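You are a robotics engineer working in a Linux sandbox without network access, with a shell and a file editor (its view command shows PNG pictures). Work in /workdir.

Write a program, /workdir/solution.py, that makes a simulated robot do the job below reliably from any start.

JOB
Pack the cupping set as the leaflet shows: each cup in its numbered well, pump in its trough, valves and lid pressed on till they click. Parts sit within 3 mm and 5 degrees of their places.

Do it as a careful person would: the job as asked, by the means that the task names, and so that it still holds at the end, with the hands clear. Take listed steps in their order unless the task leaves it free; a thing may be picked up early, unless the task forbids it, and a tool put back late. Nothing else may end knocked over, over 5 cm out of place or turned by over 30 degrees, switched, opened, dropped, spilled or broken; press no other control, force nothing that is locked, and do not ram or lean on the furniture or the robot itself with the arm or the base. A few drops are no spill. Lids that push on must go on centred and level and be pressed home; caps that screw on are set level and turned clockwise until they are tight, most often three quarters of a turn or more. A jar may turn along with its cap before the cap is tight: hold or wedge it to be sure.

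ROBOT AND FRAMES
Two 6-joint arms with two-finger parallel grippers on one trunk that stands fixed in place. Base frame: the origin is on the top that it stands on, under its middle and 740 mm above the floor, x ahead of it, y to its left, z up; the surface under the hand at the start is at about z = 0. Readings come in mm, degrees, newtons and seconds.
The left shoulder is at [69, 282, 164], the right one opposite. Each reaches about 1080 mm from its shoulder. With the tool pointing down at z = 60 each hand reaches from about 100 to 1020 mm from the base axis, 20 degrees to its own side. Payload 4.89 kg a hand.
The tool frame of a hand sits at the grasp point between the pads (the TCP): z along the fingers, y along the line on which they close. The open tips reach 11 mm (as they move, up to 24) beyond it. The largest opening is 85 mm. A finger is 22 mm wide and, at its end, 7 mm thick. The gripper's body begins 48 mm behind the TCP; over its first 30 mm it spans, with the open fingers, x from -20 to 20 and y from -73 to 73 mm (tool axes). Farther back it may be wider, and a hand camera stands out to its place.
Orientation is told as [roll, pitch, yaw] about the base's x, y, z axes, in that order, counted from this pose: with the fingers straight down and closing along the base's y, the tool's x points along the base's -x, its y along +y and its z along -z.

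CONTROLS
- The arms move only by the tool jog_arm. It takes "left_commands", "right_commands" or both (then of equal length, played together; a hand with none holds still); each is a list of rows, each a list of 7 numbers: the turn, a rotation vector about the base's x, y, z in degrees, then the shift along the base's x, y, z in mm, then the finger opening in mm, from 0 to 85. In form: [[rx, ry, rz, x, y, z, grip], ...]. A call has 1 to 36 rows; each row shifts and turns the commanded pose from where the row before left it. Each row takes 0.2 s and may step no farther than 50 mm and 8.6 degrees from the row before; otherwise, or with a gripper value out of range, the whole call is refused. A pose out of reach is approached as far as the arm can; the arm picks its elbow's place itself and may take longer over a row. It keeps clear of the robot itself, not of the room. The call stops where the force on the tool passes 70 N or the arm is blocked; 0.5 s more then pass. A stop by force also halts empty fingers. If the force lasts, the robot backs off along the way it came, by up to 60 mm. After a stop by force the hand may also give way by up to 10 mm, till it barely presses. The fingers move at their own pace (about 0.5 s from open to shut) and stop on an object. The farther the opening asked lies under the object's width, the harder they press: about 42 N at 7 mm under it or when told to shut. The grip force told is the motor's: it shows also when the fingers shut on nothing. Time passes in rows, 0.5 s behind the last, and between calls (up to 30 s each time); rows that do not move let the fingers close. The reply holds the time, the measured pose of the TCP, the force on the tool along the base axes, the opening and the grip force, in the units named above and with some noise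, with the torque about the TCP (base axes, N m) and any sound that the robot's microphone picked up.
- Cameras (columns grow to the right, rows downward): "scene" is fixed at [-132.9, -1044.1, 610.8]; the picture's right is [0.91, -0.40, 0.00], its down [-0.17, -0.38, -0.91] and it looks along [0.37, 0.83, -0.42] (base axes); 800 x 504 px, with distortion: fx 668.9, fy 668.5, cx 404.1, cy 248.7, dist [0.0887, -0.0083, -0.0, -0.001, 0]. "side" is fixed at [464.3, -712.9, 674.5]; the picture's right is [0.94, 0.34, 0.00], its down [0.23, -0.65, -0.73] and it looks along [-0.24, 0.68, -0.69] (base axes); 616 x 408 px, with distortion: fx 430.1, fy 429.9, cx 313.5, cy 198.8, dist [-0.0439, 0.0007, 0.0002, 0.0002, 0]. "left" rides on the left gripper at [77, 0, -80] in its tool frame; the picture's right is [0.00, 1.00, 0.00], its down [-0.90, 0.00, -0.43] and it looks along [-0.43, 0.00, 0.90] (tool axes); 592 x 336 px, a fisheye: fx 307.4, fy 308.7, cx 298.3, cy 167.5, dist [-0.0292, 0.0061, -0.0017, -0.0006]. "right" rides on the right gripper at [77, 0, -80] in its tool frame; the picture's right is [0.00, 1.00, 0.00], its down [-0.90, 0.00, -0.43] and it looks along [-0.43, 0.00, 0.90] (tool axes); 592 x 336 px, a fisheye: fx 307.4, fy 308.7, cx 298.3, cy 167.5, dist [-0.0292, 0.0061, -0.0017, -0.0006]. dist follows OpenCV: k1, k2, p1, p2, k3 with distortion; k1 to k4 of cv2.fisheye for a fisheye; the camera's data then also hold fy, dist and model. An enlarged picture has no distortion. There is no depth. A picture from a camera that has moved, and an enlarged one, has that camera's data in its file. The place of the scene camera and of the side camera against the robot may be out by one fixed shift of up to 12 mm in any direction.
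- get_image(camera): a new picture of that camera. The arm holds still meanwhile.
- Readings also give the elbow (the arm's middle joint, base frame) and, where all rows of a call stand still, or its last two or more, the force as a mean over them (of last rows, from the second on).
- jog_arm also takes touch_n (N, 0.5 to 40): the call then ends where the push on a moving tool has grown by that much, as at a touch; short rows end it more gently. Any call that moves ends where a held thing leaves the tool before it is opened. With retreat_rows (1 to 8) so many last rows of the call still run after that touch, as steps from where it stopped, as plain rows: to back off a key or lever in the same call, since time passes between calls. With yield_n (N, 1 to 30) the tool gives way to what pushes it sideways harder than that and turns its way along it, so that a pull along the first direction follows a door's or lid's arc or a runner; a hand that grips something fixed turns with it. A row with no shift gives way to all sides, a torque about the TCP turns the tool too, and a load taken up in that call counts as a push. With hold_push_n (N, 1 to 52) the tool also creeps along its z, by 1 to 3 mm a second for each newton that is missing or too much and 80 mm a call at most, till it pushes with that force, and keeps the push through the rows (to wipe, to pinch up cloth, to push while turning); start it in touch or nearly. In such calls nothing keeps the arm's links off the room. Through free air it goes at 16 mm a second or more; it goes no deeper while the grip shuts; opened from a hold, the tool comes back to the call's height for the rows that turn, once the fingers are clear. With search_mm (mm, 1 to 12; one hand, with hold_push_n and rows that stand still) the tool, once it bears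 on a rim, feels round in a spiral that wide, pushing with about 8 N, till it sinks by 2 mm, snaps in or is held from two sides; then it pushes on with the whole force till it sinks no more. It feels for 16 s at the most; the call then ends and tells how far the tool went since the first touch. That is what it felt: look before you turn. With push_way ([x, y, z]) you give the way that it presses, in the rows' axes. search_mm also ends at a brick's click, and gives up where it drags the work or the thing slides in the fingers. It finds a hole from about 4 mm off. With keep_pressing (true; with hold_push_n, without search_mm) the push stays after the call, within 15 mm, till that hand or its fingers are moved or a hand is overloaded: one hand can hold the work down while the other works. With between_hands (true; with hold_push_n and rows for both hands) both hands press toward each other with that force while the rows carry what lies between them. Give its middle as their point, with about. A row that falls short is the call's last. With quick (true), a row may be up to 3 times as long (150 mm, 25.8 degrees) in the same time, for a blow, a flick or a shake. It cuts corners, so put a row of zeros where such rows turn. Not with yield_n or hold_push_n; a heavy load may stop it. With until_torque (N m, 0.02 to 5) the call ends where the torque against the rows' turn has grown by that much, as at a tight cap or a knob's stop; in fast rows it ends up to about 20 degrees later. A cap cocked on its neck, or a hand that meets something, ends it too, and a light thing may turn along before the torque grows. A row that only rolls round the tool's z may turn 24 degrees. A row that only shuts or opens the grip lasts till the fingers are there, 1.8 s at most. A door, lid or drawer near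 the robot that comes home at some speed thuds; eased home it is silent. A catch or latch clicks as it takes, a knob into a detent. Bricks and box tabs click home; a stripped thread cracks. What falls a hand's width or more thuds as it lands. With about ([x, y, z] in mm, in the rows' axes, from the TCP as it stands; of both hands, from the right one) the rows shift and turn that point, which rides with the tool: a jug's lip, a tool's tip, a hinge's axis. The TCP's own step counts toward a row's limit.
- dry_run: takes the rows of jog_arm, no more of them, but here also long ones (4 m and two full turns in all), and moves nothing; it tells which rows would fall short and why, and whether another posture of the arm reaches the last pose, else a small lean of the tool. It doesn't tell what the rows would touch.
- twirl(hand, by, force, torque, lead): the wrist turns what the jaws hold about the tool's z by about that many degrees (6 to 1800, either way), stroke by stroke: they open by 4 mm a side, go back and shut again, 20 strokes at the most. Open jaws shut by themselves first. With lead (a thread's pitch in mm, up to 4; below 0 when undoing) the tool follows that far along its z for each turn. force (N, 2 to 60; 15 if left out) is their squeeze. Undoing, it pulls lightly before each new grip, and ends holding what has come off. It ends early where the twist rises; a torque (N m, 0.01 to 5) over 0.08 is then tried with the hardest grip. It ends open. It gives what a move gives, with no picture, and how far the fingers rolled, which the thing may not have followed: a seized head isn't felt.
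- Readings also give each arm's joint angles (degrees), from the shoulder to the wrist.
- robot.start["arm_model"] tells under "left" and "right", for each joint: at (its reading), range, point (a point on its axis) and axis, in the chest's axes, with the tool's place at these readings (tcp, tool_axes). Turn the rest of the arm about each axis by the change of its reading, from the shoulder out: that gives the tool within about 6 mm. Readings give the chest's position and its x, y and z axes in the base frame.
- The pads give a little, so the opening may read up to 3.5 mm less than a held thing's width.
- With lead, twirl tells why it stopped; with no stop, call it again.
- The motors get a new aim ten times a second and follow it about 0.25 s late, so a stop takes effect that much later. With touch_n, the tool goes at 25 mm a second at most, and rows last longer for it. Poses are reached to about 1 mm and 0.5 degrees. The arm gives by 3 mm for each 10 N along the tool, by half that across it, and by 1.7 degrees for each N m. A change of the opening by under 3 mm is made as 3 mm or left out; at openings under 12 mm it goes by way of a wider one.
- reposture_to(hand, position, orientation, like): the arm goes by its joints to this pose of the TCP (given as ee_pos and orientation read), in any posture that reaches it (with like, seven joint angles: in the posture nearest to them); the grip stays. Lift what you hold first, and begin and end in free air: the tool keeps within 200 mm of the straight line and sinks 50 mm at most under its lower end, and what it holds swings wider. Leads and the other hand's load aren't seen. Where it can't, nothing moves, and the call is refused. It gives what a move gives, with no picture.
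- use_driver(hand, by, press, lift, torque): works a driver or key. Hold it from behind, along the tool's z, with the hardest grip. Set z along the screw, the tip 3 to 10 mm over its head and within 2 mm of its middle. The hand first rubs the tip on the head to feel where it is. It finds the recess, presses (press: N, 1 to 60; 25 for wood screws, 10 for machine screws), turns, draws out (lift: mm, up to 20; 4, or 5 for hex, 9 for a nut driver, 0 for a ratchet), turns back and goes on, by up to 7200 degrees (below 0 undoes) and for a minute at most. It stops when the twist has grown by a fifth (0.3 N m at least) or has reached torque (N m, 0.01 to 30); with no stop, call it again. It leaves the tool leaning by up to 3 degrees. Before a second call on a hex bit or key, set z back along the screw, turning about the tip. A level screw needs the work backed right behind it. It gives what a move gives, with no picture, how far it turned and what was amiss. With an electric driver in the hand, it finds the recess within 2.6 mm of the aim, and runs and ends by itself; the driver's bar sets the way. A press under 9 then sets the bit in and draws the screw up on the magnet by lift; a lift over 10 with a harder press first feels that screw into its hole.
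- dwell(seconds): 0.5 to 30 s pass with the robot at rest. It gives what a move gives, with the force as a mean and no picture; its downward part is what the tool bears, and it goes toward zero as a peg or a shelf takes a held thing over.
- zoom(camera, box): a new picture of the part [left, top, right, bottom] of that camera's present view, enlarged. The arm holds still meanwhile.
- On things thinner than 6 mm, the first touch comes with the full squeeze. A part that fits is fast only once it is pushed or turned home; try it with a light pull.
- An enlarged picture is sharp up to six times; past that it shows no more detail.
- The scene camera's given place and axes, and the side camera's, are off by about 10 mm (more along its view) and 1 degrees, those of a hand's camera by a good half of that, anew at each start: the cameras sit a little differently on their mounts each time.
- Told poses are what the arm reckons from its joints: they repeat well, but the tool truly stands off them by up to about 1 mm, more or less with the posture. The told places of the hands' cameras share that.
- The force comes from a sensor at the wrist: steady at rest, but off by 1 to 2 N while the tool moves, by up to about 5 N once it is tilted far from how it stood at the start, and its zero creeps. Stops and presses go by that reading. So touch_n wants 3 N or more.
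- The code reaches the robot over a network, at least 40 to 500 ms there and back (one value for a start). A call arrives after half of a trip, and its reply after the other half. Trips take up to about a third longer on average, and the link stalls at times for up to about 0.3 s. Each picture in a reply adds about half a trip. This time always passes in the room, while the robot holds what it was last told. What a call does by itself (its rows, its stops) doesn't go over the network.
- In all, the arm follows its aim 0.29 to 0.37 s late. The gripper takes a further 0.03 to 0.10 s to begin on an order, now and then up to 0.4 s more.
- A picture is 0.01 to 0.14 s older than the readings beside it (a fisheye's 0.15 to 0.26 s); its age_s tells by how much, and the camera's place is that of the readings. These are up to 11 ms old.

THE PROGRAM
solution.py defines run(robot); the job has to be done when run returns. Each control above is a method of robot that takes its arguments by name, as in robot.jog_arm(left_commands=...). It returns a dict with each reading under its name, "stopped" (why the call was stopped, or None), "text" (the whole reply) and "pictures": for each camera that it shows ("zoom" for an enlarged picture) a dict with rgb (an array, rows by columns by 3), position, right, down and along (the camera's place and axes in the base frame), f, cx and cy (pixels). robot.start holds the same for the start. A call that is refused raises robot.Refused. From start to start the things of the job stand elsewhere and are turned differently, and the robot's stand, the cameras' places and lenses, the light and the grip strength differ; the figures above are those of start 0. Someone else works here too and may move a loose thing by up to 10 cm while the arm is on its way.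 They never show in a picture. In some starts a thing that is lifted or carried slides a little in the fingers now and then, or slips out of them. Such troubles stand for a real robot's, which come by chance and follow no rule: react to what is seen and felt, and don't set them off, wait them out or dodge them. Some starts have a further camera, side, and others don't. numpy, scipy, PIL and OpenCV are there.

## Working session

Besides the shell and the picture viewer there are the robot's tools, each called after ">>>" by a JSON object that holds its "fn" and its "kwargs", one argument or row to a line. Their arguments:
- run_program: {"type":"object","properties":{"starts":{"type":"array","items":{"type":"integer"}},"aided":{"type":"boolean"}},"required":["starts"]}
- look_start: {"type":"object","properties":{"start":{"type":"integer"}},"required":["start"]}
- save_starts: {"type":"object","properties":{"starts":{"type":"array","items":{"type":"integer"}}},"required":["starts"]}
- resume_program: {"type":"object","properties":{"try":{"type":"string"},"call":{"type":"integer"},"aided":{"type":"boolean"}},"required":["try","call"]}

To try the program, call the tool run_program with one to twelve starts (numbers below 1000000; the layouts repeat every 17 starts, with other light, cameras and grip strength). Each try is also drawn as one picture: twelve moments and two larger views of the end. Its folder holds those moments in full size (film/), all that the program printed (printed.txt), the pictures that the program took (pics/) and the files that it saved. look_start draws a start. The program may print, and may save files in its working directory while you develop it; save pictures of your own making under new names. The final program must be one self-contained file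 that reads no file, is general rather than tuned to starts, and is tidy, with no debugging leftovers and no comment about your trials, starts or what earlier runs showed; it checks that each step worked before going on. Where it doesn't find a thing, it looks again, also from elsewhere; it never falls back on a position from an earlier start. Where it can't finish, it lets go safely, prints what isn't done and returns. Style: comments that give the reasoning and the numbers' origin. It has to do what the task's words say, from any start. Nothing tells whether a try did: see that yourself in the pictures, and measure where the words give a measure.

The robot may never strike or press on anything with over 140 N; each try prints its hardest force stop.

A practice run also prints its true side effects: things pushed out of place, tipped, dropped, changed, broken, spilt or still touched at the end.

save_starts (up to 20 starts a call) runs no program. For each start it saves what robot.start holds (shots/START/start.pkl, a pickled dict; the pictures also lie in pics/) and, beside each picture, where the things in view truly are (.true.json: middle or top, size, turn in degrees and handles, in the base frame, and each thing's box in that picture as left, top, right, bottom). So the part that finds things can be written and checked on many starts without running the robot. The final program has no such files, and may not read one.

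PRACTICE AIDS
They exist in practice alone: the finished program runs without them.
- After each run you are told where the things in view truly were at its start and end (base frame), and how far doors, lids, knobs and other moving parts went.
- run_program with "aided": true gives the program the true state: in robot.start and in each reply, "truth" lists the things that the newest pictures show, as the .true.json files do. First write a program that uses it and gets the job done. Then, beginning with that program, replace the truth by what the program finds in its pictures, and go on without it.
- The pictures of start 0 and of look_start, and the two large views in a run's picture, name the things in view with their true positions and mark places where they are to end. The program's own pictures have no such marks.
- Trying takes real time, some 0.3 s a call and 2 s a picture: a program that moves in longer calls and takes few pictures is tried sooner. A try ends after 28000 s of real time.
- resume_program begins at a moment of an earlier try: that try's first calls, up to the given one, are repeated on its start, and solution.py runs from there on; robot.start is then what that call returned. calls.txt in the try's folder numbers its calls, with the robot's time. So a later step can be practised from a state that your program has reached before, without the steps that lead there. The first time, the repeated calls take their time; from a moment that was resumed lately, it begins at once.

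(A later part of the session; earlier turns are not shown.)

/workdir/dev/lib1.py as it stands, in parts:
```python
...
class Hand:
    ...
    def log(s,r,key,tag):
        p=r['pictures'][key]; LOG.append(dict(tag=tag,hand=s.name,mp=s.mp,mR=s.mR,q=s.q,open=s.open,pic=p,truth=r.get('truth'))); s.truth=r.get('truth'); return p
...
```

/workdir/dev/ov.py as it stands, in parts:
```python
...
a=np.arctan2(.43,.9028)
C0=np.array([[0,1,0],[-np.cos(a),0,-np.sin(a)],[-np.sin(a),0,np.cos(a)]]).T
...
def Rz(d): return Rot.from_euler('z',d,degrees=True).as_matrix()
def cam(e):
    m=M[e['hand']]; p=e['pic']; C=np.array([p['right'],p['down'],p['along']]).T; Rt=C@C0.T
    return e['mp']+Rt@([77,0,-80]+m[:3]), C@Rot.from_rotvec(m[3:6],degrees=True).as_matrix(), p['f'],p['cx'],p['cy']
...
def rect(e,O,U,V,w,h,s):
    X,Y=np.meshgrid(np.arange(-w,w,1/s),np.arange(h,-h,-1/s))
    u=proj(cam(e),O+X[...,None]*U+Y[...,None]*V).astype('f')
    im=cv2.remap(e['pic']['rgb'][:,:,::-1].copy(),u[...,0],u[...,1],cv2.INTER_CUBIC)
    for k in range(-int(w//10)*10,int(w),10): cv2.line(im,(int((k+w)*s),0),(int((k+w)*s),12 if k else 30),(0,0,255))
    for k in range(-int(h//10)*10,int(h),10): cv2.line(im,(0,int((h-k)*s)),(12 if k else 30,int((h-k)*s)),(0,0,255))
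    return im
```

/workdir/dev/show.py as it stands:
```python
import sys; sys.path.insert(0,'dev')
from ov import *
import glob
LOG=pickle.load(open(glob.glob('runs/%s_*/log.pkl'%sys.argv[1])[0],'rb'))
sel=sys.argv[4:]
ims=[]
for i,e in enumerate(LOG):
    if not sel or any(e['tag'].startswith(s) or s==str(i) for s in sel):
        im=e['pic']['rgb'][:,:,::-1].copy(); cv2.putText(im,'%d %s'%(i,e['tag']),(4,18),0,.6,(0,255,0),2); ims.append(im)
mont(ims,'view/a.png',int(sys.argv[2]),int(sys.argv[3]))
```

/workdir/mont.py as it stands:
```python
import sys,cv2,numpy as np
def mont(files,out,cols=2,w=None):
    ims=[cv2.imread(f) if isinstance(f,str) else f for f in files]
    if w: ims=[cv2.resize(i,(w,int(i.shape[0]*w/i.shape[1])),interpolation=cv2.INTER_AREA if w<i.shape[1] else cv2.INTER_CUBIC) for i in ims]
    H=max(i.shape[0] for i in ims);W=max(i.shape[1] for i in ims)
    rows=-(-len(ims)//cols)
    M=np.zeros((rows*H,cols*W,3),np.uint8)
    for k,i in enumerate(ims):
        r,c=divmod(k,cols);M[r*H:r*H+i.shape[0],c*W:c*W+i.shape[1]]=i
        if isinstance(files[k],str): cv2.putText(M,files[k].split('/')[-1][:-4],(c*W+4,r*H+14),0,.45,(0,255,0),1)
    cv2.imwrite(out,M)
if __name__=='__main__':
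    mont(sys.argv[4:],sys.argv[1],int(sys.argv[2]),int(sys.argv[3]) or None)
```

>>> {"fn": "run_program", "kwargs": {
  "starts": [0],
  "aided": true
}}

```text
start 0: the program ran to its end; ended at 244 s after 126 calls; force stops 0; side effects: cup lid is still touched; picture: runs/013_start0/film.png
truly, at the start (base frame, mm): cupping case middle [282.0, 50.0, 17.0], turned -27.0 degrees; largest suction cup middle [387.0, -381.0, 36.0], turned -107.0 degrees; large suction cup middle [433.0, -228.0, 36.0], turned -107.0 degrees; middle suction cup middle [316.0, -323.0, 36.0], turned -107.0 degrees; small suction cup middle [415.0, -306.0, 36.0], turned -107.0 degrees; smallest suction cup middle [349.0, -229.0, 36.0], turned -107.0 degrees; hand suction pump middle [273.0, 325.0, 18.0], turned 73.0 degrees; yellow valve middle [264.0, -165.0, 15.0], turned 73.0 degrees; yellow valve middle [251.0, -209.0, 15.0], turned 73.0 degrees; yellow valve middle [238.0, -253.0, 15.0], turned 73.0 degrees; yellow valve middle [225.0, -297.0, 15.0], turned 73.0 degrees; yellow valve middle [211.0, -341.0, 15.0], turned 73.0 degrees; cupping case lid middle [421.0, 365.0, 62.0], turned -92.0 degrees; cupping set leaflet middle [635.0, 40.0, 133.0], turned -90.0 degrees; black cupping tray middle [319.0, -277.0, 6.0], turned -107.0 degrees; black pump tray middle [367.0, 366.0, 7.0], turned -92.0 degrees
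truly, at the end (base frame, mm): cupping case middle [281.0, 50.0, 17.0], turned -27.0 degrees; largest suction cup middle [387.0, -381.0, 36.0], turned -107.0 degrees; large suction cup middle [433.0, -228.0, 36.0], turned -107.0 degrees; middle suction cup middle [316.0, -323.0, 36.0], turned -71.0 degrees; small suction cup middle [415.0, -306.0, 36.0], turned -107.0 degrees; smallest suction cup middle [349.0, -229.0, 36.0], turned -107.0 degrees; hand suction pump middle [234.0, 28.0, 31.0], turned -28.0 degrees; yellow valve middle [264.0, -165.0, 15.0], turned 73.0 degrees; yellow valve middle [251.0, -209.0, 15.0], turned 73.0 degrees; yellow valve middle [238.0, -253.0, 15.0], turned 73.0 degrees; yellow valve middle [225.0, -297.0, 15.0], turned 73.0 degrees; yellow valve middle [211.0, -341.0, 15.0], turned 73.0 degrees; cupping case lid middle [281.0, 49.0, 98.0], turned 155.0 degrees; yellow t-shirt middle [293.0, -571.0, 32.0], its own corners (two of the hem, then the upper outer ends) [[214.0, -575.0, 1.0], [286.0, -567.0, 1.0], [342.0, -669.0, 1.0], [238.0, -494.0, 1.0]], the middle of its top edge [377.0, -594.0, 5.0], 20% lying open; cupping set leaflet middle [635.0, 40.0, 133.0], turned -90.0 degrees; black cupping tray middle [319.0, -277.0, 6.0], turned -107.0 degrees
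rce on the tool changed by as much as was asked; the commanded pose now lies on the row's line, as far along as the tool got
lid foot 30.0 off [ 3.   -0.16 29.95] t 205.0 err [0. 0. 0.] p [284.6  48.5 133.5] o [0.0, 0.4, -26.8] f [0.3 0.8 0.4] tq [-0.13 -0.03  0.  ] open 16.1 42.1 ["stopped in row 5 (left hand): the force on the tool changed by as much as was asked; the commanded pose now lies on the row's line, as far along as the tool got"]
[('ing case', [281.0, 50.0, 17.0], -27.0, 0, [0.0, 34.0]), ('case lid', [284.0, 48.0, 78.0], 153.0, 2, [27.0, 129.0])]
   fine 2 [ 0.   -0.1  -0.45]
STOPPED stopped in row 4 (left hand): the force on the tool changed by as much as was asked; the commanded pose now lies on the row's line, as far along as the tool got
lid foot 33.0 off [ 0.36 -0.27 32.95] t 215.0 err [0. 0. 0.] p [282.2  49.6 136.5] o [-0.2, -0.4, -25.9] f [-0.2  0.  -2.2] tq [ 0.   -0.05  0.  ] open 16.1 41.8 ["stopped in row 4 (left hand): the force on the tool changed by as much as was asked; the commanded pose now lies on the row's line, as far along as the tool got"]
[('ing case', [281.0, 50.0, 17.0], -27.0, 0, [0.0, 34.0]), ('case lid', [282.0, 49.0, 81.0], 154.0, 1, [31.0, 131.0])]
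   fine 4 [ 0.2  -0.1   0.05]
STOPPED stopped in row 4 (left hand): the force on the tool changed by as much as was asked; the commanded pose now lies on the row's line, as far along as the tool got
lid foot 33.7 off [ 0.13  0.18 33.65] t 229.5 err [0. 0. 0.] p [282.2  50.1 137.2] o [0.3, -0.4, -27.8] f [ 1.6  0.2 -1.6] tq [-0.07 -0.02  0.11] open 16.1 41.8 ["stopped in row 4 (left hand): the force on the tool changed by as much as was asked; the commanded pose now lies on the row's line, as far along as the tool got"]
[('ing case', [281.0, 50.0, 17.0], -27.0, 0, [0.0, 34.0]), ('case lid', [282.0, 50.0, 82.0], 152.0, 1, [31.0, 132.0])]
   fine 3 [ 0.2  -0.1  -0.35]
STOPPED stopped in row 4 (left hand): the force on the tool changed by as much as was asked; the commanded pose now lies on the row's line, as far along as the tool got
lid foot 34.6 off [ 0.54 -0.17 34.55] t 241.6 err [0. 0. 0.] p [282.4  49.6 138.1] o [-0.3, -0.3, -25.2] f [ 0.9  0.1 -1.9] tq [-0.13 -0.14 -0.07] open 16.1 41.4 ["stopped in row 4 (left hand): the force on the tool changed by as much as was asked; the commanded pose now lies on the row's line, as far along as the tool got"]
[('ing case', [281.0, 50.0, 17.0], -27.0, 0, [0.0, 34.0]), ('case lid', [282.0, 49.0, 82.0], 155.0, 1, [32.0, 133.0])]
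```

```bash
cd /workdir && sed 's/\["stopped in row.*/STOP/' runs/013_start0/printed.txt | grep -v ^STOPPED | sed 's/err \[[^]]*\]//; s/open [0-9.]* [0-9.]*//' | cut -c1-200; python3 dev/show.py 013 4 450 prepump heldpump highpump hoverpump 'pump in' 6
```

```text
grip t 12.2  p [ 315.8 -323.    57.4] o [0.2, 0.1, -62.0] f [-0.2 -0.2  0. ] tq [ 0.02 -0.03  0.  ]  []
   fine 5 [ 0.57 -0.14 -0.32]
cup foot 6.5 off [ 0.39  1.77 59.6 ] t 36.4  p [338.7  63.5  59.6] o [-0.1, 0.0, -27.0] f [-0.1 -0.4  0.4] tq [ 0.03 -0.02  0.  ]  STOP
   fine 2 [0.02 0.27 0.38]
cup foot 25.4 off [ 0.2   3.24 78.5 ] t 45.7  p [339.2  64.9  78.5] o [-0.1, 0.0, -27.0] f [ 0.5 -0.6  0.4] tq [0.02 0.03 0.01]  STOP
   fine 1 [ 0.26 -0.12 -0.22]
cup foot 26.3 off [-0.07  4.   79.4 ] t 52.7  p [339.3  65.7  79.4] o [0.0, 0.0, -27.0] f [0.  0.  0.2] tq [ 0.05 -0.01  0.  ]  STOP
   fine 1 [ 0.07 -0.09  0.18]
cup foot 25.0 off [ 2.06  0.26 78.1 ] t 59.8  p [339.5  61.4  78.1] o [-0.1, 0.0, -27.0] f [ 0.1 -0.4  0.5] tq [0.04 0.03 0.  ]  STOP
   fine 0 [0.08 0.06 0.38]
cup foot 26.1 off [ 3.31  0.45 79.2 ] t 64.6  p [340.7  61.   79.2] o [0.0, 0.0, -27.0] f [-0.2  0.1  0.1] tq [ 0.02 -0.02  0.01]  STOP
   fine 0 [-0.15 -0.   -0.42]
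cup foot 6.0 off [ 0.27  0.25 59.1 ] t 70.3  p [337.9  62.2  59.1] o [0.0, 0.0, -27.0] f [0.1 0.  0.7] tq [-0.01 -0.04  0.  ]  STOP
down t 95.9  p [266.8 307.5  36.5] o [-3.0, -25.0, 72.9] f [1.1 0.4 0.6] tq [-0.03  0.17  0.06]  []
grip t 97.9  p [266.8 307.4  36.6] o [-3.0, -25.0, 72.9] f [1.1 0.8 0.6] tq [-0.05  0.15  0.06]  []
up t 100.3  p [266.2 307.1 166.8] o [-3.0, -25.0, 72.9] f [0.6 0.6 0.3] tq [-0.1   0.1   0.02]  []
[('ion pump', [273.0, 324.0, 148.0], 73.0, 0, [134.0, 162.0]), ('case lid', [421.0, 365.0, 62.0], -92.0, 0, [14.0, 109.0])]
   fine 0 [ 0.2   0.12 -0.23]
[('ion pump', [235.0, 28.0, 60.0], -27.0, 0, [46.0, 74.0])]
touch, axis z 34.2 t 111.0  p [219.9  37.9  53.1] o [-3.0, -25.0, -26.9] f [-1.7 -0.8  1.8] tq [ 0.17 -0.1   0.08]  STOP
[('ion pump', [236.0, 28.0, 33.0], -28.0, 2, [18.0, 48.0])]
[('ion pump', [236.0, 28.0, 31.0], -28.0, 0, [17.0, 45.0])]
[('ing case', [282.0, 50.0, 17.0], -27.0, 0, [0.0, 34.0]), ('ion pump', [236.0, 28.0, 31.0], -28.0, 0, [17.0, 45.0])]
   fine 1 [-0.1  -0.2  -0.35]
grip t 132.4  p [420.9 364.8 117.4] o [-0.1, 0.3, 87.8] f [-0.7 -0.1  1.7] tq [0.12 0.11 0.08]  []
   fine 0 [ 0.12 -0.04  0.15]
lid foot 27.6 off [-0.72  1.2  27.55] t 143.0  p [281.9  51.4 131.1] o [-0.1, 0.2, -26.9] f [ 0.5 -0.1 -1.7] tq [-0.05  0.03  0.  ]  STOP
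[('ing case', [282.0, 50.0, 17.0], -27.0, 0, [0.0, 34.0]), ('case lid', [282.0, 51.0, 75.0], 153.0, 0, [27.0, 123.0])]
   fine 2 [0.08 0.14 0.35]
lid foot 27.9 off [-0.13 -0.4  27.85] t 153.3  p [281.7  49.7 131.4] o [0.3, -0.1, -26.9] f [0.2 2.9 0.4] tq [0.17 0.17 0.02]  STOP
[('ing case', [282.0, 50.0, 17.0], -27.0, 0, [0.0, 34.0]), ('case lid', [282.0, 49.0, 76.0], 153.0, 0, [27.0, 124.0])]
   fine 5 [ 0.44 -0.07 -0.25]
lid foot 33.5 off [-0.56  2.63 33.45] t 172.1  p [282.7  52.6 137. ] o [0.1, 0.2, -27.4] f [-0.1  0.3 -1.8] tq [-0.04 -0.01  0.01]  STOP
[('ing case', [282.0, 50.0, 17.0], -27.0, 0, [0.0, 34.0]), ('case lid', [283.0, 52.0, 81.0], 153.0, 1, [32.0, 131.0])]
   fine 1 [-0.04  0.18 -0.35]
lid foot 28.9 off [ 1.79  0.01 28.85] t 180.0  p [283.6  49.2 132.4] o [0.3, 0.3, -26.9] f [ 0.1  0.7 -1.9] tq [-0.07  0.02 -0.01]  STOP
[('ing case', [282.0, 50.0, 17.0], -27.0, 0, [0.0, 34.0]), ('case lid', [283.0, 49.0, 77.0], 153.0, 1, [27.0, 126.0])]
   fine 3 [ 0.24 -0.08  0.25]
lid foot 27.4 off [-1.12 -0.01 27.35] t 192.6  p [281.   50.5 130.9] o [0.0, -0.4, -26.8] f [ 1.8 -0.5 -1.5] tq [-0.04 -0.11  0.01]  STOP
[('ing case', [282.0, 50.0, 17.0], -27.0, 0, [0.0, 34.0]), ('case lid', [282.0, 50.0, 75.0], 153.0, 0, [27.0, 123.0])]
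   fine 3 [ 0.13  0.16 -0.25]
lid foot 30.0 off [ 3.   -0.16 29.95] t 205.0  p [284.6  48.5 133.5] o [0.0, 0.4, -26.8] f [0.3 0.8 0.4] tq [-0.13 -0.03  0.  ]  STOP
[('ing case', [281.0, 50.0, 17.0], -27.0, 0, [0.0, 34.0]), ('case lid', [284.0, 48.0, 78.0], 153.0, 2, [27.0, 129.0])]
   fine 2 [ 0.   -0.1  -0.45]
lid foot 33.0 off [ 0.36 -0.27 32.95] t 215.0  p [282.2  49.6 136.5] o [-0.2, -0.4, -25.9] f [-0.2  0.  -2.2] tq [ 0.   -0.05  0.  ]  STOP
[('ing case', [281.0, 50.0, 17.0], -27.0, 0, [0.0, 34.0]), ('case lid', [282.0, 49.0, 81.0], 154.0, 1, [31.0, 131.0])]
   fine 4 [ 0.2  -0.1   0.05]
lid foot 33.7 off [ 0.13  0.18 33.65] t 229.5  p [282.2  50.1 137.2] o [0.3, -0.4, -27.8] f [ 1.6  0.2 -1.6] tq [-0.07 -0.02  0.11]  STOP
[('ing case', [281.0, 50.0, 17.0], -27.0, 0, [0.0, 34.0]), ('case lid', [282.0, 50.0, 82.0], 152.0, 1, [31.0, 132.0])]
   fine 3 [ 0.2  -0.1  -0.35]
lid foot 34.6 off [ 0.54 -0.17 34.55] t 241.6  p [282.4  49.6 138.1] o [-0.3, -0.3, -25.2] f [ 0.9  0.1 -1.9] tq [-0.13 -0.14 -0.07]  STOP
[('ing case', [281.0, 50.0, 17.0], -27.0, 0, [0.0, 34.0]), ('case lid', [282.0, 49.0, 82.0], 155.0, 1, [32.0, 133.0])]
```

View /workdir/view/a.png

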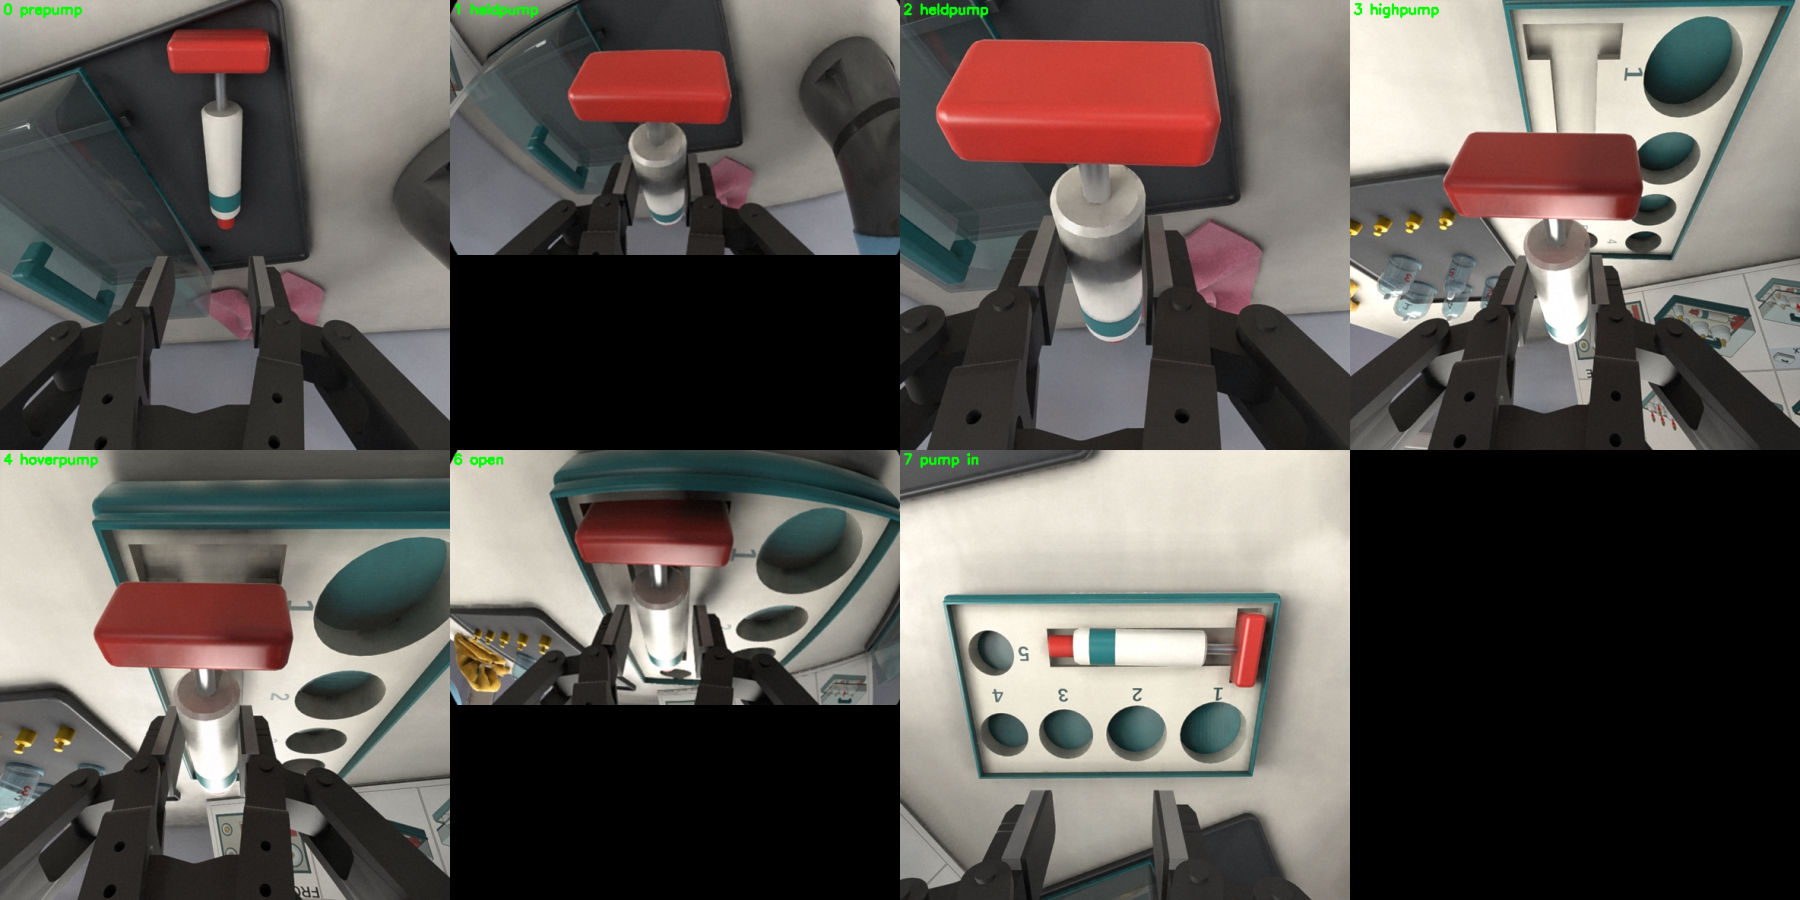

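```bash
cd /workdir && python3 dev/show.py 009 4 480 precup0 held0 high0 hover0 precup3 held3 high3 hover3 'cups in' prevalve heldvalve hovervalve
```

```text
(no output)
```

View /workdir/view/a.png

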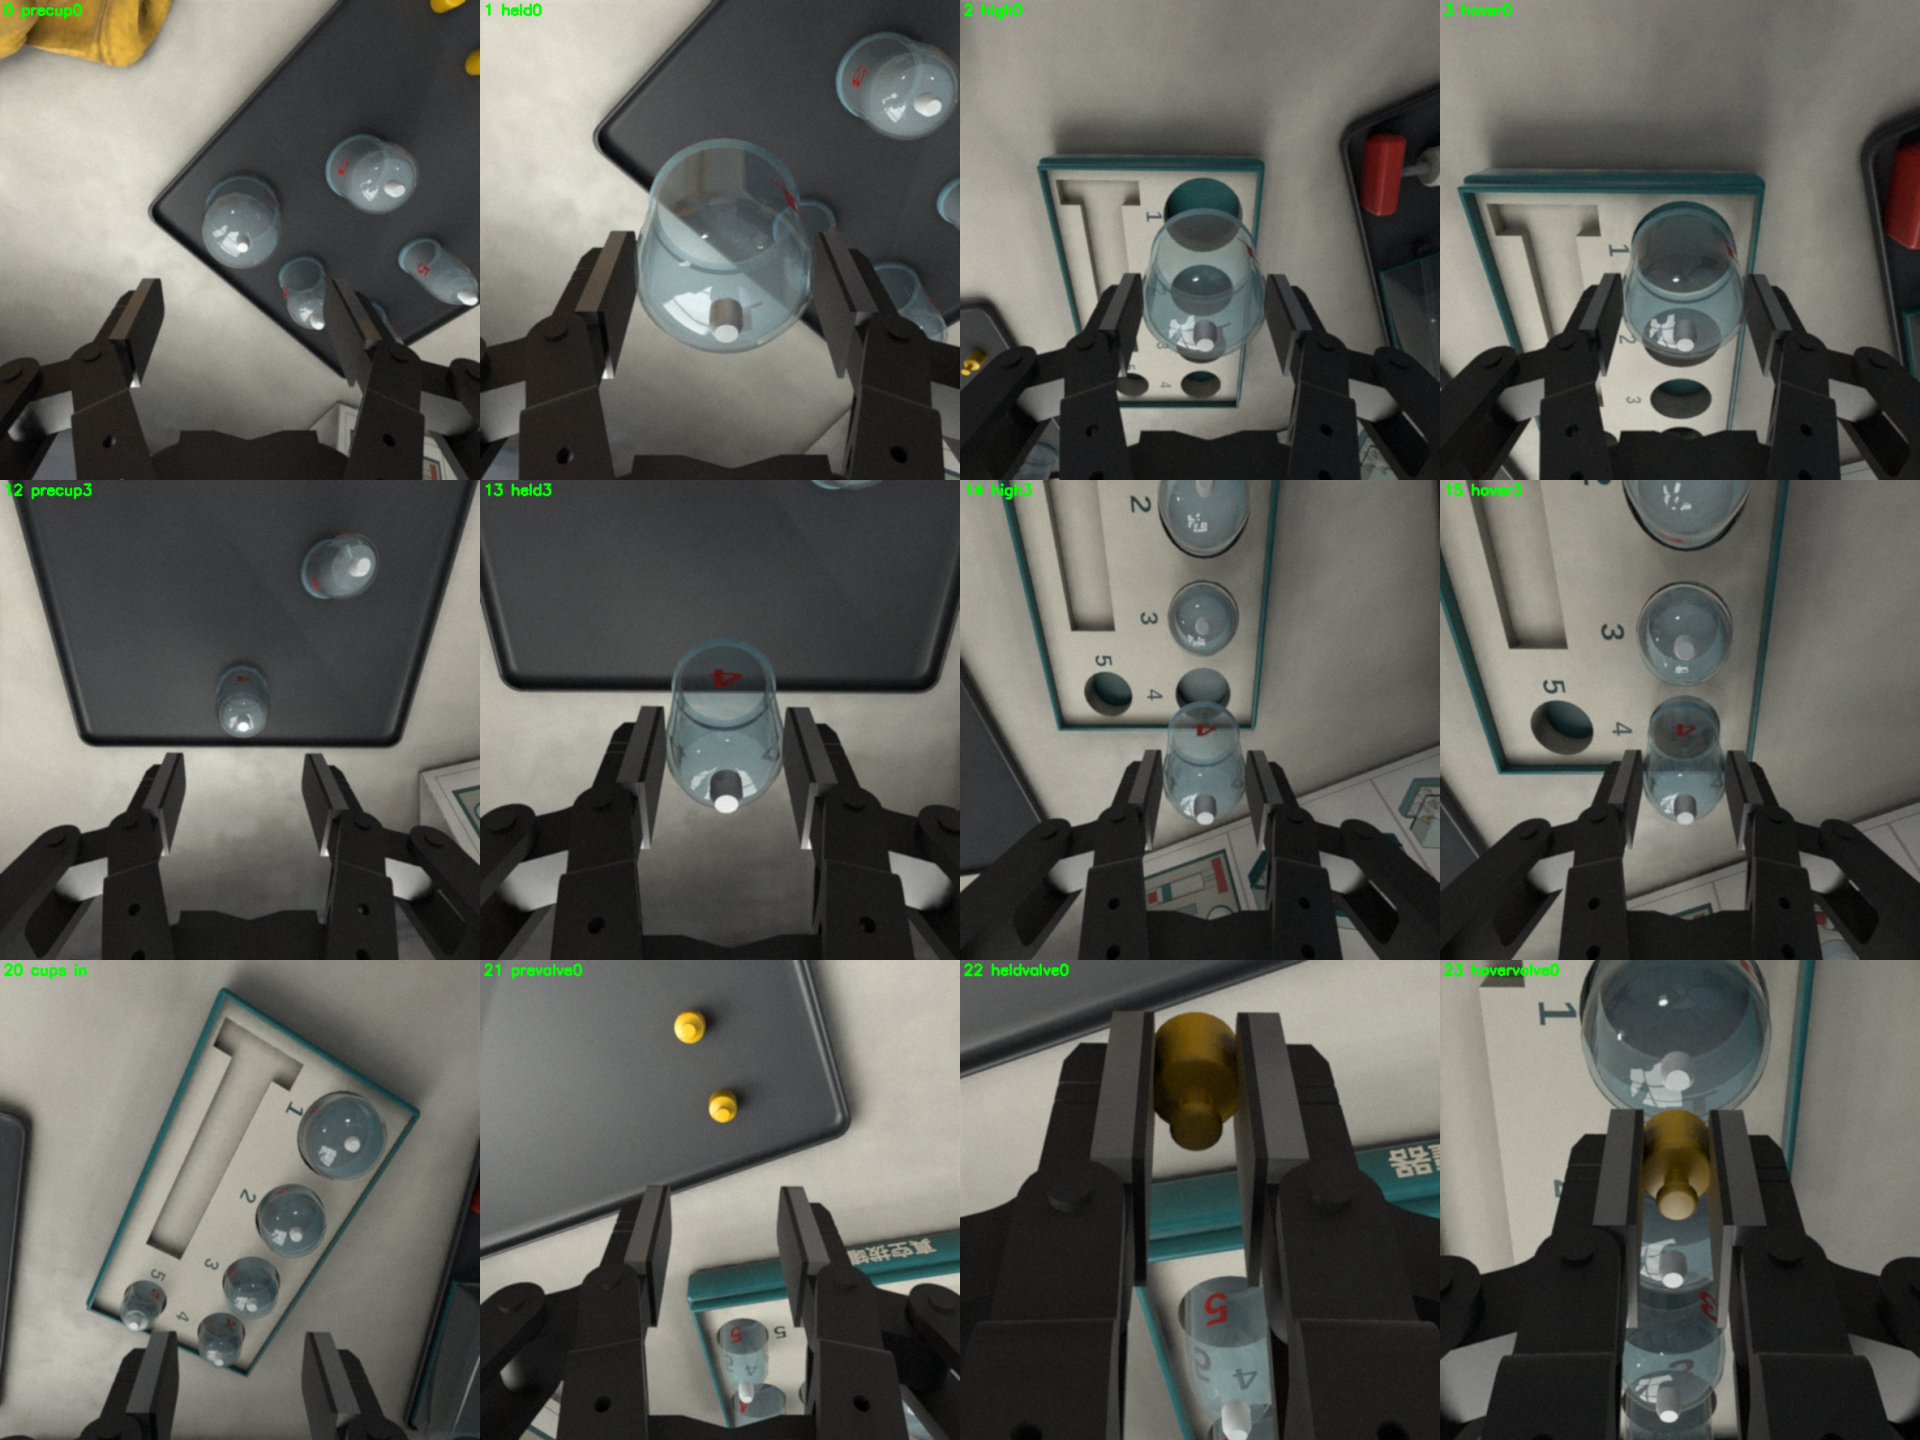

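```bash
cd /workdir && cat > dev/a4.py <<'EOF'
import sys; sys.path.insert(0,'dev')
from ov import *
L=pickle.load(open('runs/009_start0/log.pkl','rb')); L3=pickle.load(open('runs/003_start0/log.pkl','rb'))
print([(i,e['tag']) for i,e in enumerate(L3)])
ims=[]
for e in (L[0],L[1],L[2],L[14],L[20],L[21]):
    im=cv2.GaussianBlur(e['pic']['rgb'].astype('f'),(0,0),1.2)
    r,g,b=im[...,0],im[...,1],im[...,2]
    f=lambda x,s:cv2.cvtColor(np.clip(100+x*s,0,255).astype('u1'),cv2.COLOR_GRAY2BGR)
    ims+=[f(g-r,5),f((g+b)/2-r,4)]
mont(ims,'view/a.png',4,480)
EOF
python3 dev/a4.py; python3 mont.py view/b.png 5 380 shots/{0..16}/pics/*right.png
```

```text
[(0, 'over'), (1, 'largest suction cup'), (2, 'smallest suction cup'), (3, 'yellow valve'), (4, 'large side'), (5, 'over'), (6, 'pump'), (7, 'pump'), (8, 'lid')]
```

View /workdir/view/a.png

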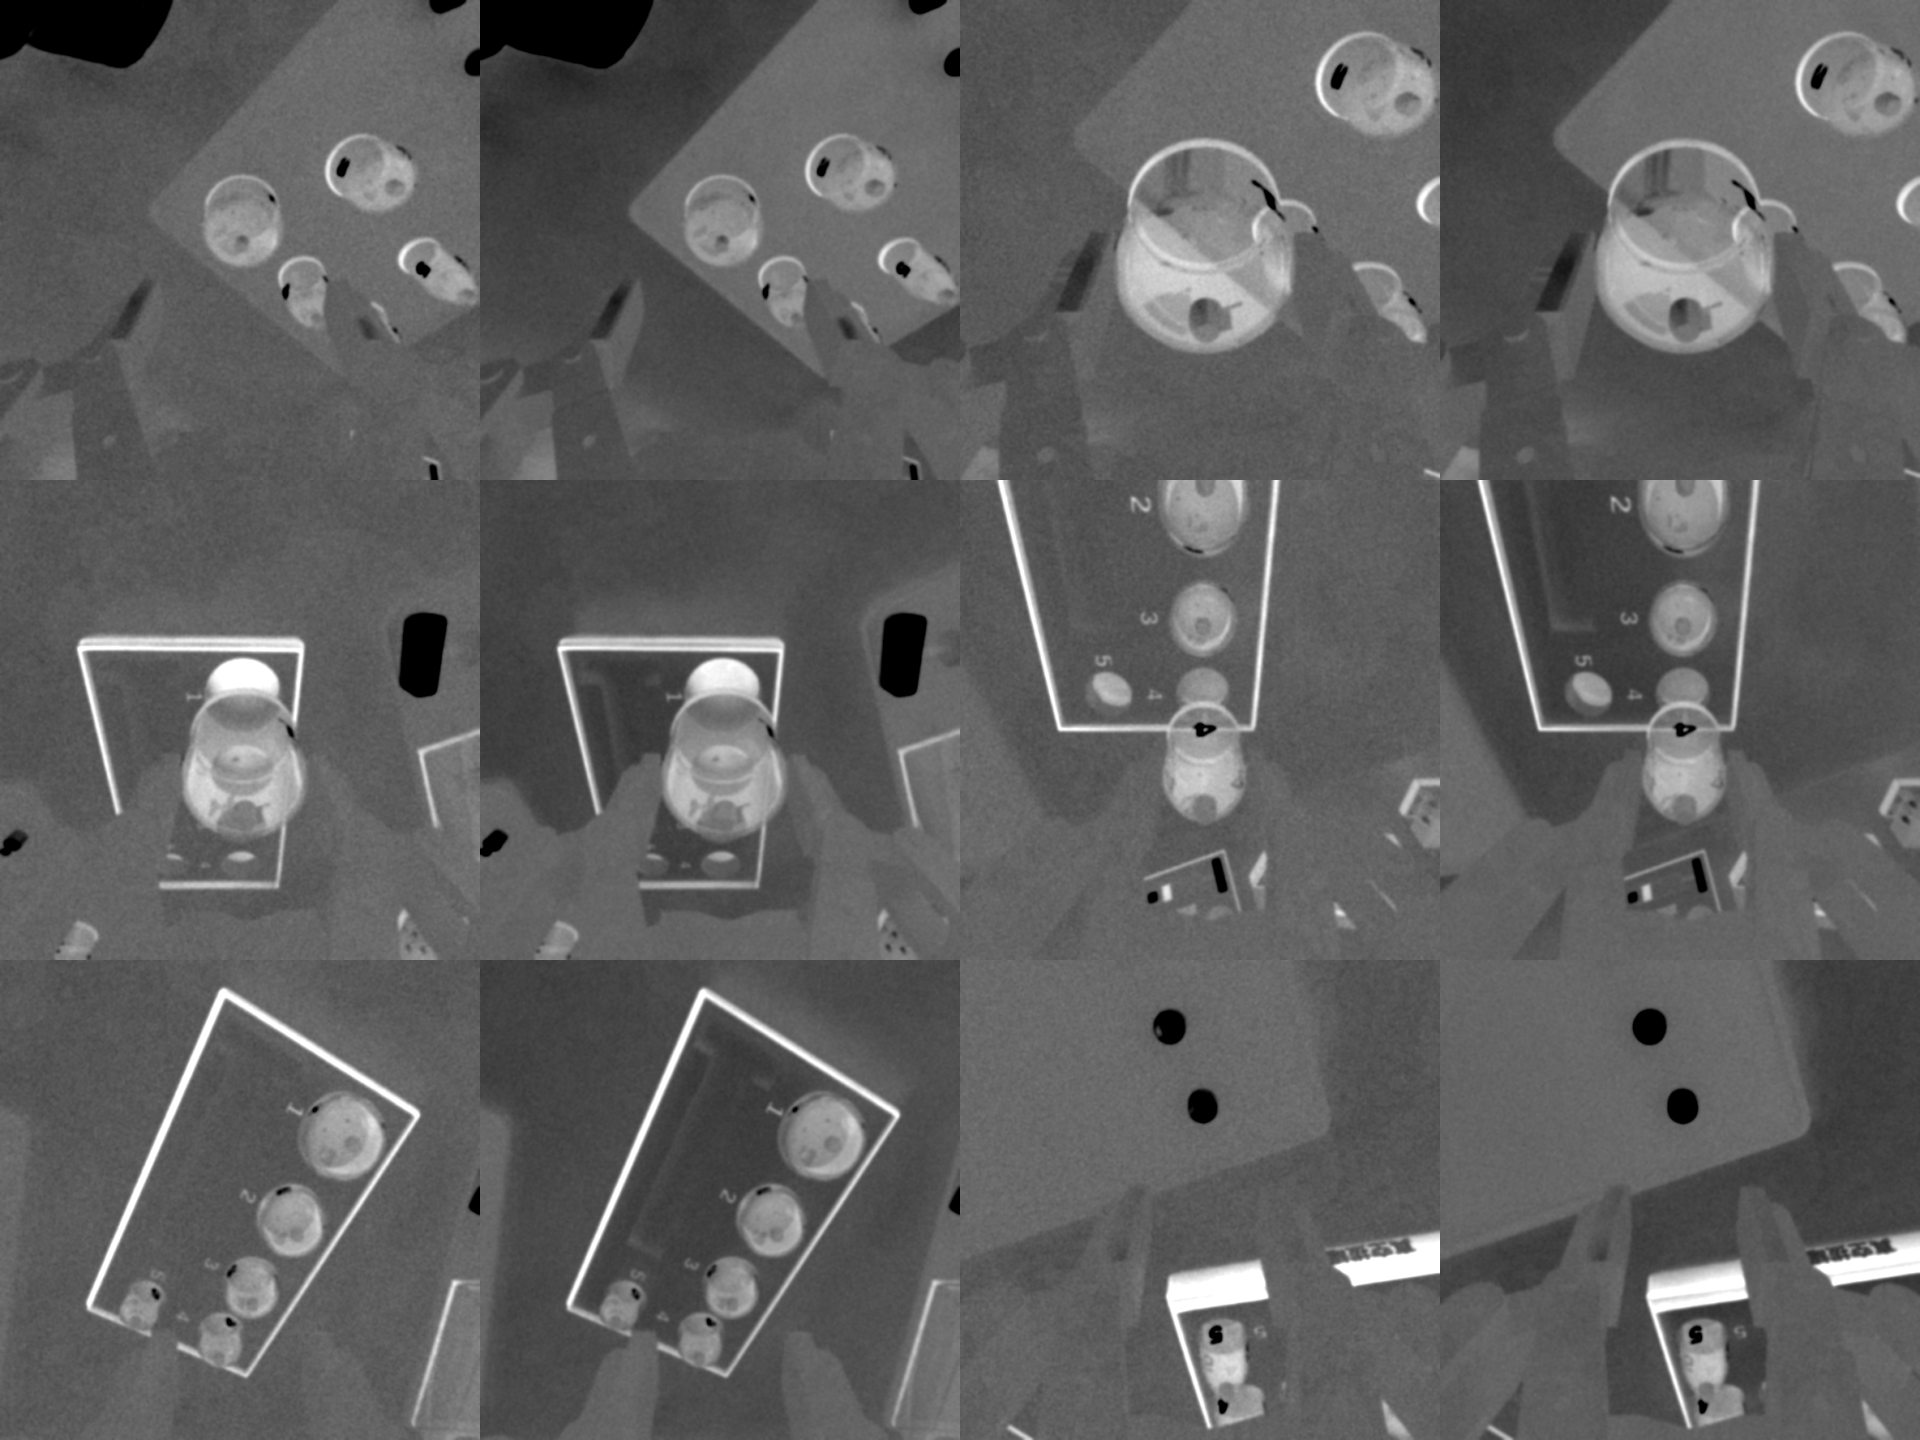

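View /workdir/view/b.png

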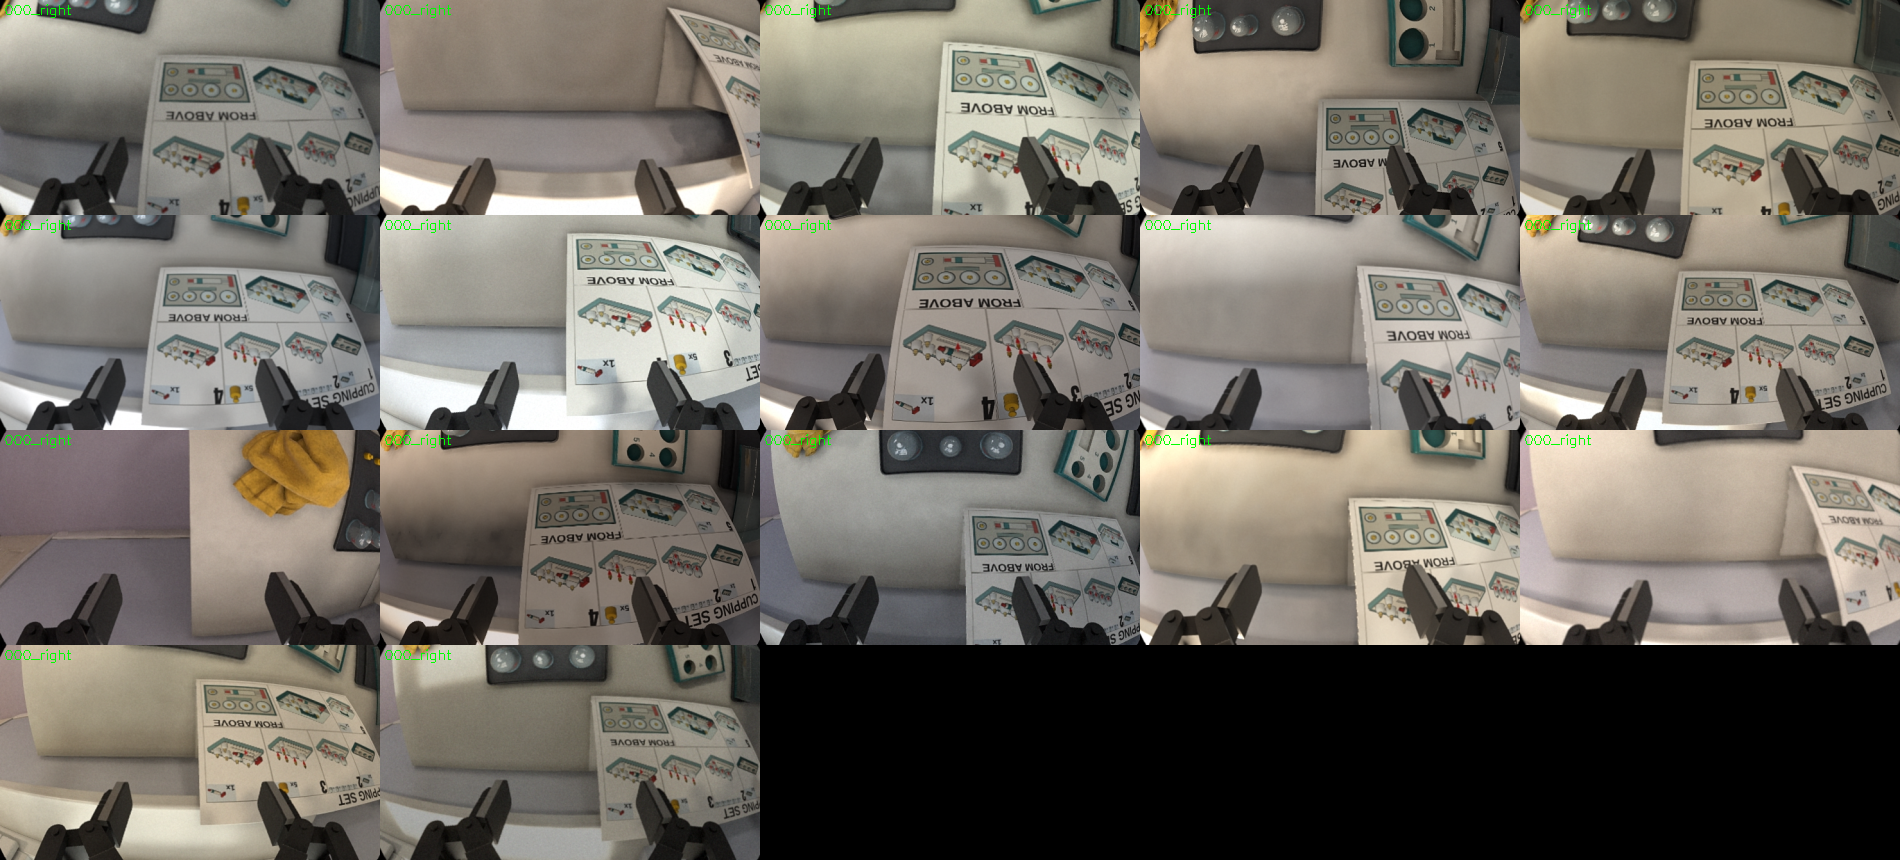

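```bash
cd /workdir && df -h . | tail -1; du -sh runs; cat > dev/a5.py <<'EOF'
import sys; sys.path.insert(0,'dev')
from ov import *
DOWN=np.diag([-1.,1.,-1.])
for s in range(17):
    st=pickle.load(open('shots/%d/start.pkl'%s,'rb')); o=[]
    for h in ('left','right'):
        p=st['pictures'][h]; R=Rot.from_euler('xyz',st[h+'_orientation'],degrees=True).as_matrix()@DOWN
        C=R.T@np.array([p['right'],p['down'],p['along']]).T
        o+=[R.T@(np.array(p['position'])-st[h+'_ee_pos']),Rot.from_matrix(C0.T@C).as_rotvec(degrees=True),p['f'],p['cx'],p['cy'],p['rgb'].shape[:2]]
    print(s,*o)
print({k:v for k,v in p.items() if k!='rgb'})
L=pickle.load(open('runs/009_start0/log.pkl','rb'))
for e in L[:12]:
    p=e['pic']; C=np.array([p['right'],p['down'],p['along']]).T; Rt=C@C0.T
    print(Rt.T@(p['position']-e['mp']),Rot.from_matrix(e['mR'].T@Rt).as_rotvec(degrees=True),p['f'],p['cx'],p['cy'])
print({k:v for k,v in p.items() if k!='rgb'})
EOF
python3 dev/a5.py
```

```text
/dev/vda        252G  1.7G   80G   3% /
259M	runs
0 [ 77.2    0.64 -80.5 ] [ 0.    0.07 -0.03] 307.4 298.3 167.5 (336, 592) [ 77.5   0.1 -78.4] [-0.01 -0.03  0.01] 307.4 298.3 167.5 (336, 592)
1 [ 77.2  -0.4 -80.4] [ 0.03 -0.06 -0.01] 307.4 298.3 167.5 (336, 592) [ 77.1  -0.4 -78.8] [ 0.04 -0.06  0.02] 307.4 298.3 167.5 (336, 592)
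2 [ 77.3  -0.7 -80.5] [ 0.04 -0.01 -0.06] 307.4 298.3 167.5 (336, 592) [ 76.5  -0.3 -78.2] [ 0.04 -0.01 -0.1 ] 307.4 298.3 167.5 (336, 592)
3 [ 76.44  -0.6  -80.77] [-0.06 -0.07 -0.05] 307.4 298.3 167.5 (336, 592) [ 76.76   0.2  -78.63] [ 0.02 -0.05 -0.1 ] 307.4 298.3 167.5 (336, 592)
4 [ 76.4   -0.41 -80.1 ] [-0.03  0.14  0.01] 307.4 298.3 167.5 (336, 592) [ 76.7   0.1 -78.7] [-0.01  0.1  -0.05] 307.4 298.3 167.5 (336, 592)
5 [ 76.3  -0.1 -80.3] [ 0.01  0.07 -0.06] 307.4 298.3 167.5 (336, 592) [ 76.8   0.2 -78.9] [-0.01  0.05 -0.06] 307.4 298.3 167.5 (336, 592)
6 [ 76.6   0.7 -80.2] [-0.01  0.01 -0.04] 307.4 298.3 167.5 (336, 592) [ 77.2   0.4 -78.4] [ 0.03  0.03 -0.04] 307.4 298.3 167.5 (336, 592)
7 [ 76.8  -0.8 -80.5] [-0.07 -0.04 -0.  ] 307.4 298.3 167.5 (336, 592) [ 76.5   0.  -78.8] [-0.06 -0.04  0.02] 307.4 298.3 167.5 (336, 592)
8 [ 76.9   0.5 -80.3] [ 0.01  0.06 -0.08] 307.4 298.3 167.5 (336, 592) [ 77.3   0.1 -78.6] [ 0.    0.1  -0.11] 307.4 298.3 167.5 (336, 592)
9 [ 76.4   0.5 -80.7] [ 0.01  0.01 -0.13] 307.4 298.3 167.5 (336, 592) [ 77.1    0.34 -78.4 ] [-0.03  0.03 -0.08] 307.4 298.3 167.5 (336, 592)
10 [ 77.6    0.44 -80.3 ] [ 0.03 -0.01  0.02] 307.4 298.3 167.5 (336, 592) [ 77.4   -0.26 -78.4 ] [ 0.04 -0.01  0.01] 307.4 298.3 167.5 (336, 592)
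11 [ 76.6  -0.6 -80.5] [-0.03 -0.    0.06] 307.4 298.3 167.5 (336, 592) [ 76.56   0.04 -78.63] [-0.02  0.06  0.05] 307.4 298.3 167.5 (336, 592)
12 [ 77.76  -0.06 -80.74] [-0.04 -0.11  0.02] 307.4 298.3 167.5 (336, 592) [ 77.16  -0.14 -78.63] [-0.03 -0.05  0.04] 307.4 298.3 167.5 (336, 592)
13 [ 79.6   0.1 -79.8] [ 0.13  0.03 -0.03] 307.4 298.3 167.5 (336, 592) [ 78.8  -0.2 -77.8] [ 0.11  0.06 -0.04] 307.4 298.3 167.5 (336, 592)
14 [ 76.6   0.7 -80.3] [ 0.08 -0.03 -0.03] 307.4 298.3 167.5 (336, 592) [ 77.16   0.3  -78.53] [ 0.15 -0.03 -0.04] 307.4 298.3 167.5 (336, 592)
15 [ 76.    0.2 -80.5] [ 0.01 -0.01  0.07] 307.4 298.3 167.5 (336, 592) [ 77.16   0.46 -78.34] [0.02 0.02 0.11] 307.4 298.3 167.5 (336, 592)
16 [ 76.   -0.6 -80.3] [ 0.   -0.02 -0.08] 307.4 298.3 167.5 (336, 592) [ 76.5   0.  -78.4] [ 0.01 -0.   -0.08] 307.4 298.3 167.5 (336, 592)
{'position': array([ 424.2, -252.7,  427.2]), 'right': array([-0.,  1., -0.]), 'down': array([0.9 , 0.  , 0.43]), 'along': array([ 0.43,  0.  , -0.9 ]), 'f': 307.4, 'cx': 298.3, 'cy': 167.5, 'fy': 308.7, 'dist': array([-0.03,  0.01, -0.  , -0.  ]), 'model': 'fisheye', 'age_s': 0.238}
[ 77.4    0.44 -78.19] [-0.03  0.02 -0.06] 351.1 300.8 294.9
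[ 77.31   0.44 -78.39] [-0.05  0.01 -0.07] 499.8 301.5 225.3
[ 77.28  -0.14 -78.22] [ 0.03  0.01 -0.02] 351.1 300.8 294.9
[ 77.18  -0.07 -78.44] [ 0.01  0.   -0.03] 351.1 300.8 294.9
[ 77.    -0.23 -78.23] [ 0.07 -0.03 -0.06] 351.1 300.8 294.9
[ 76.98  -0.42 -78.35] [ 0.04 -0.04 -0.06] 499.8 301.5 225.3
[ 77.24   0.09 -78.27] [ 0.05 -0.03 -0.02] 351.1 300.8 294.9
[ 77.4   -0.12 -78.26] [-0.03 -0.02 -0.02] 351.1 300.8 294.9
[ 77.24   0.06 -78.37] [-0.01  0.02  0.01] 351.1 300.8 294.9
[ 77.22   0.32 -78.29] [-0.04  0.01  0.  ] 499.8 301.5 225.3
[ 76.96  -0.41 -78.45] [ 0.   -0.02 -0.07] 351.1 300.8 294.9
[ 77.44   0.07 -78.25] [ 0.03 -0.01 -0.05] 351.1 300.8 294.9
{'position': array([269. ,  97.3, 165.4]), 'right': array([ 0.45,  0.89, -0.  ]), 'down': array([ 0.81, -0.41,  0.43]), 'along': array([ 0.38, -0.2 , -0.9 ]), 'f': 351.1, 'cx': 300.8, 'cy': 294.9, 'age_s': 0.184}
```

```bash
cd /workdir && cat > dev/a6.py <<'EOF'
import sys; sys.path.insert(0,'dev')
from ov import *
L8=pickle.load(open('runs/008_start0/log.pkl','rb')); L12=pickle.load(open('runs/012_start0/log.pkl','rb')); L3=pickle.load(open('runs/003_start0/log.pkl','rb'))
R=Rz(-27); ims=[]
e=L12[-1]; print(R.T@(cam(e)[0]-[282,50,0]))
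ims.append(rect(e,np.array([282,50.3,106.])+R@[0,-8,0],R[:,0],np.array([0,0,1.]),60,25,12))
ims.append(rect(e,np.array([282,50.3,50.])+R@[0,-80,0],R[:,0],np.array([0,0,1.]),140,60,5))
R=Rz(88)
e=L3[8]; print(R.T@(cam(e)[0]-[421,365,14]))
ims.append(rect(e,np.array([421,365,14+94.]),R[:,0],R[:,1],60,18,12))
mont(ims,'view/a.png',1)
for i,e in enumerate(L8[:17]): print(i,e['tag'],e['mp'],round(e['pic']['f']))
EOF
python3 dev/a6.py
```

```text
[  -8.63 -250.29  279.37]
[  6.26  69.46 305.54]
0 largest suction cup [ 483.7 -549.1  170.1] 2208
1 largest suction cup [ 387.8 -383.2  148.7] 1324
2 smallest suction cup [ 356.3 -108.9   59.6] 1124
3 smallest suction cup [ 355.1 -301.2   37. ] 622
4 middle suction cup [ 356.5 -587.5   58.9] 1279
5 middle suction cup [ 324.8 -408.8   37.5] 463
6 large suction cup [ 473.9 -119.3   57.8] 1192
7 large suction cup [ 443.3 -306.1   60.3] 801
8 small suction cup [ 545.4 -406.4  104.3] 1620
9 small suction cup [ 355.9 -374.3   82.1] 1283
10 valve [ 317.3 -346.5  232.8] 2208
11 valve [ 286.2 -522.6  214.3] 2208
12 fingers [ 355.5 -361.3  239.9] 574
13 fingers [ 355.5 -361.3  239.9] 574
14 fingers [ 355.5 -361.3  239.8] 574
15 fingers [ 355.5 -361.3  239.8] 574
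16 fingers [ 355.5 -361.3  239.8] 574
```

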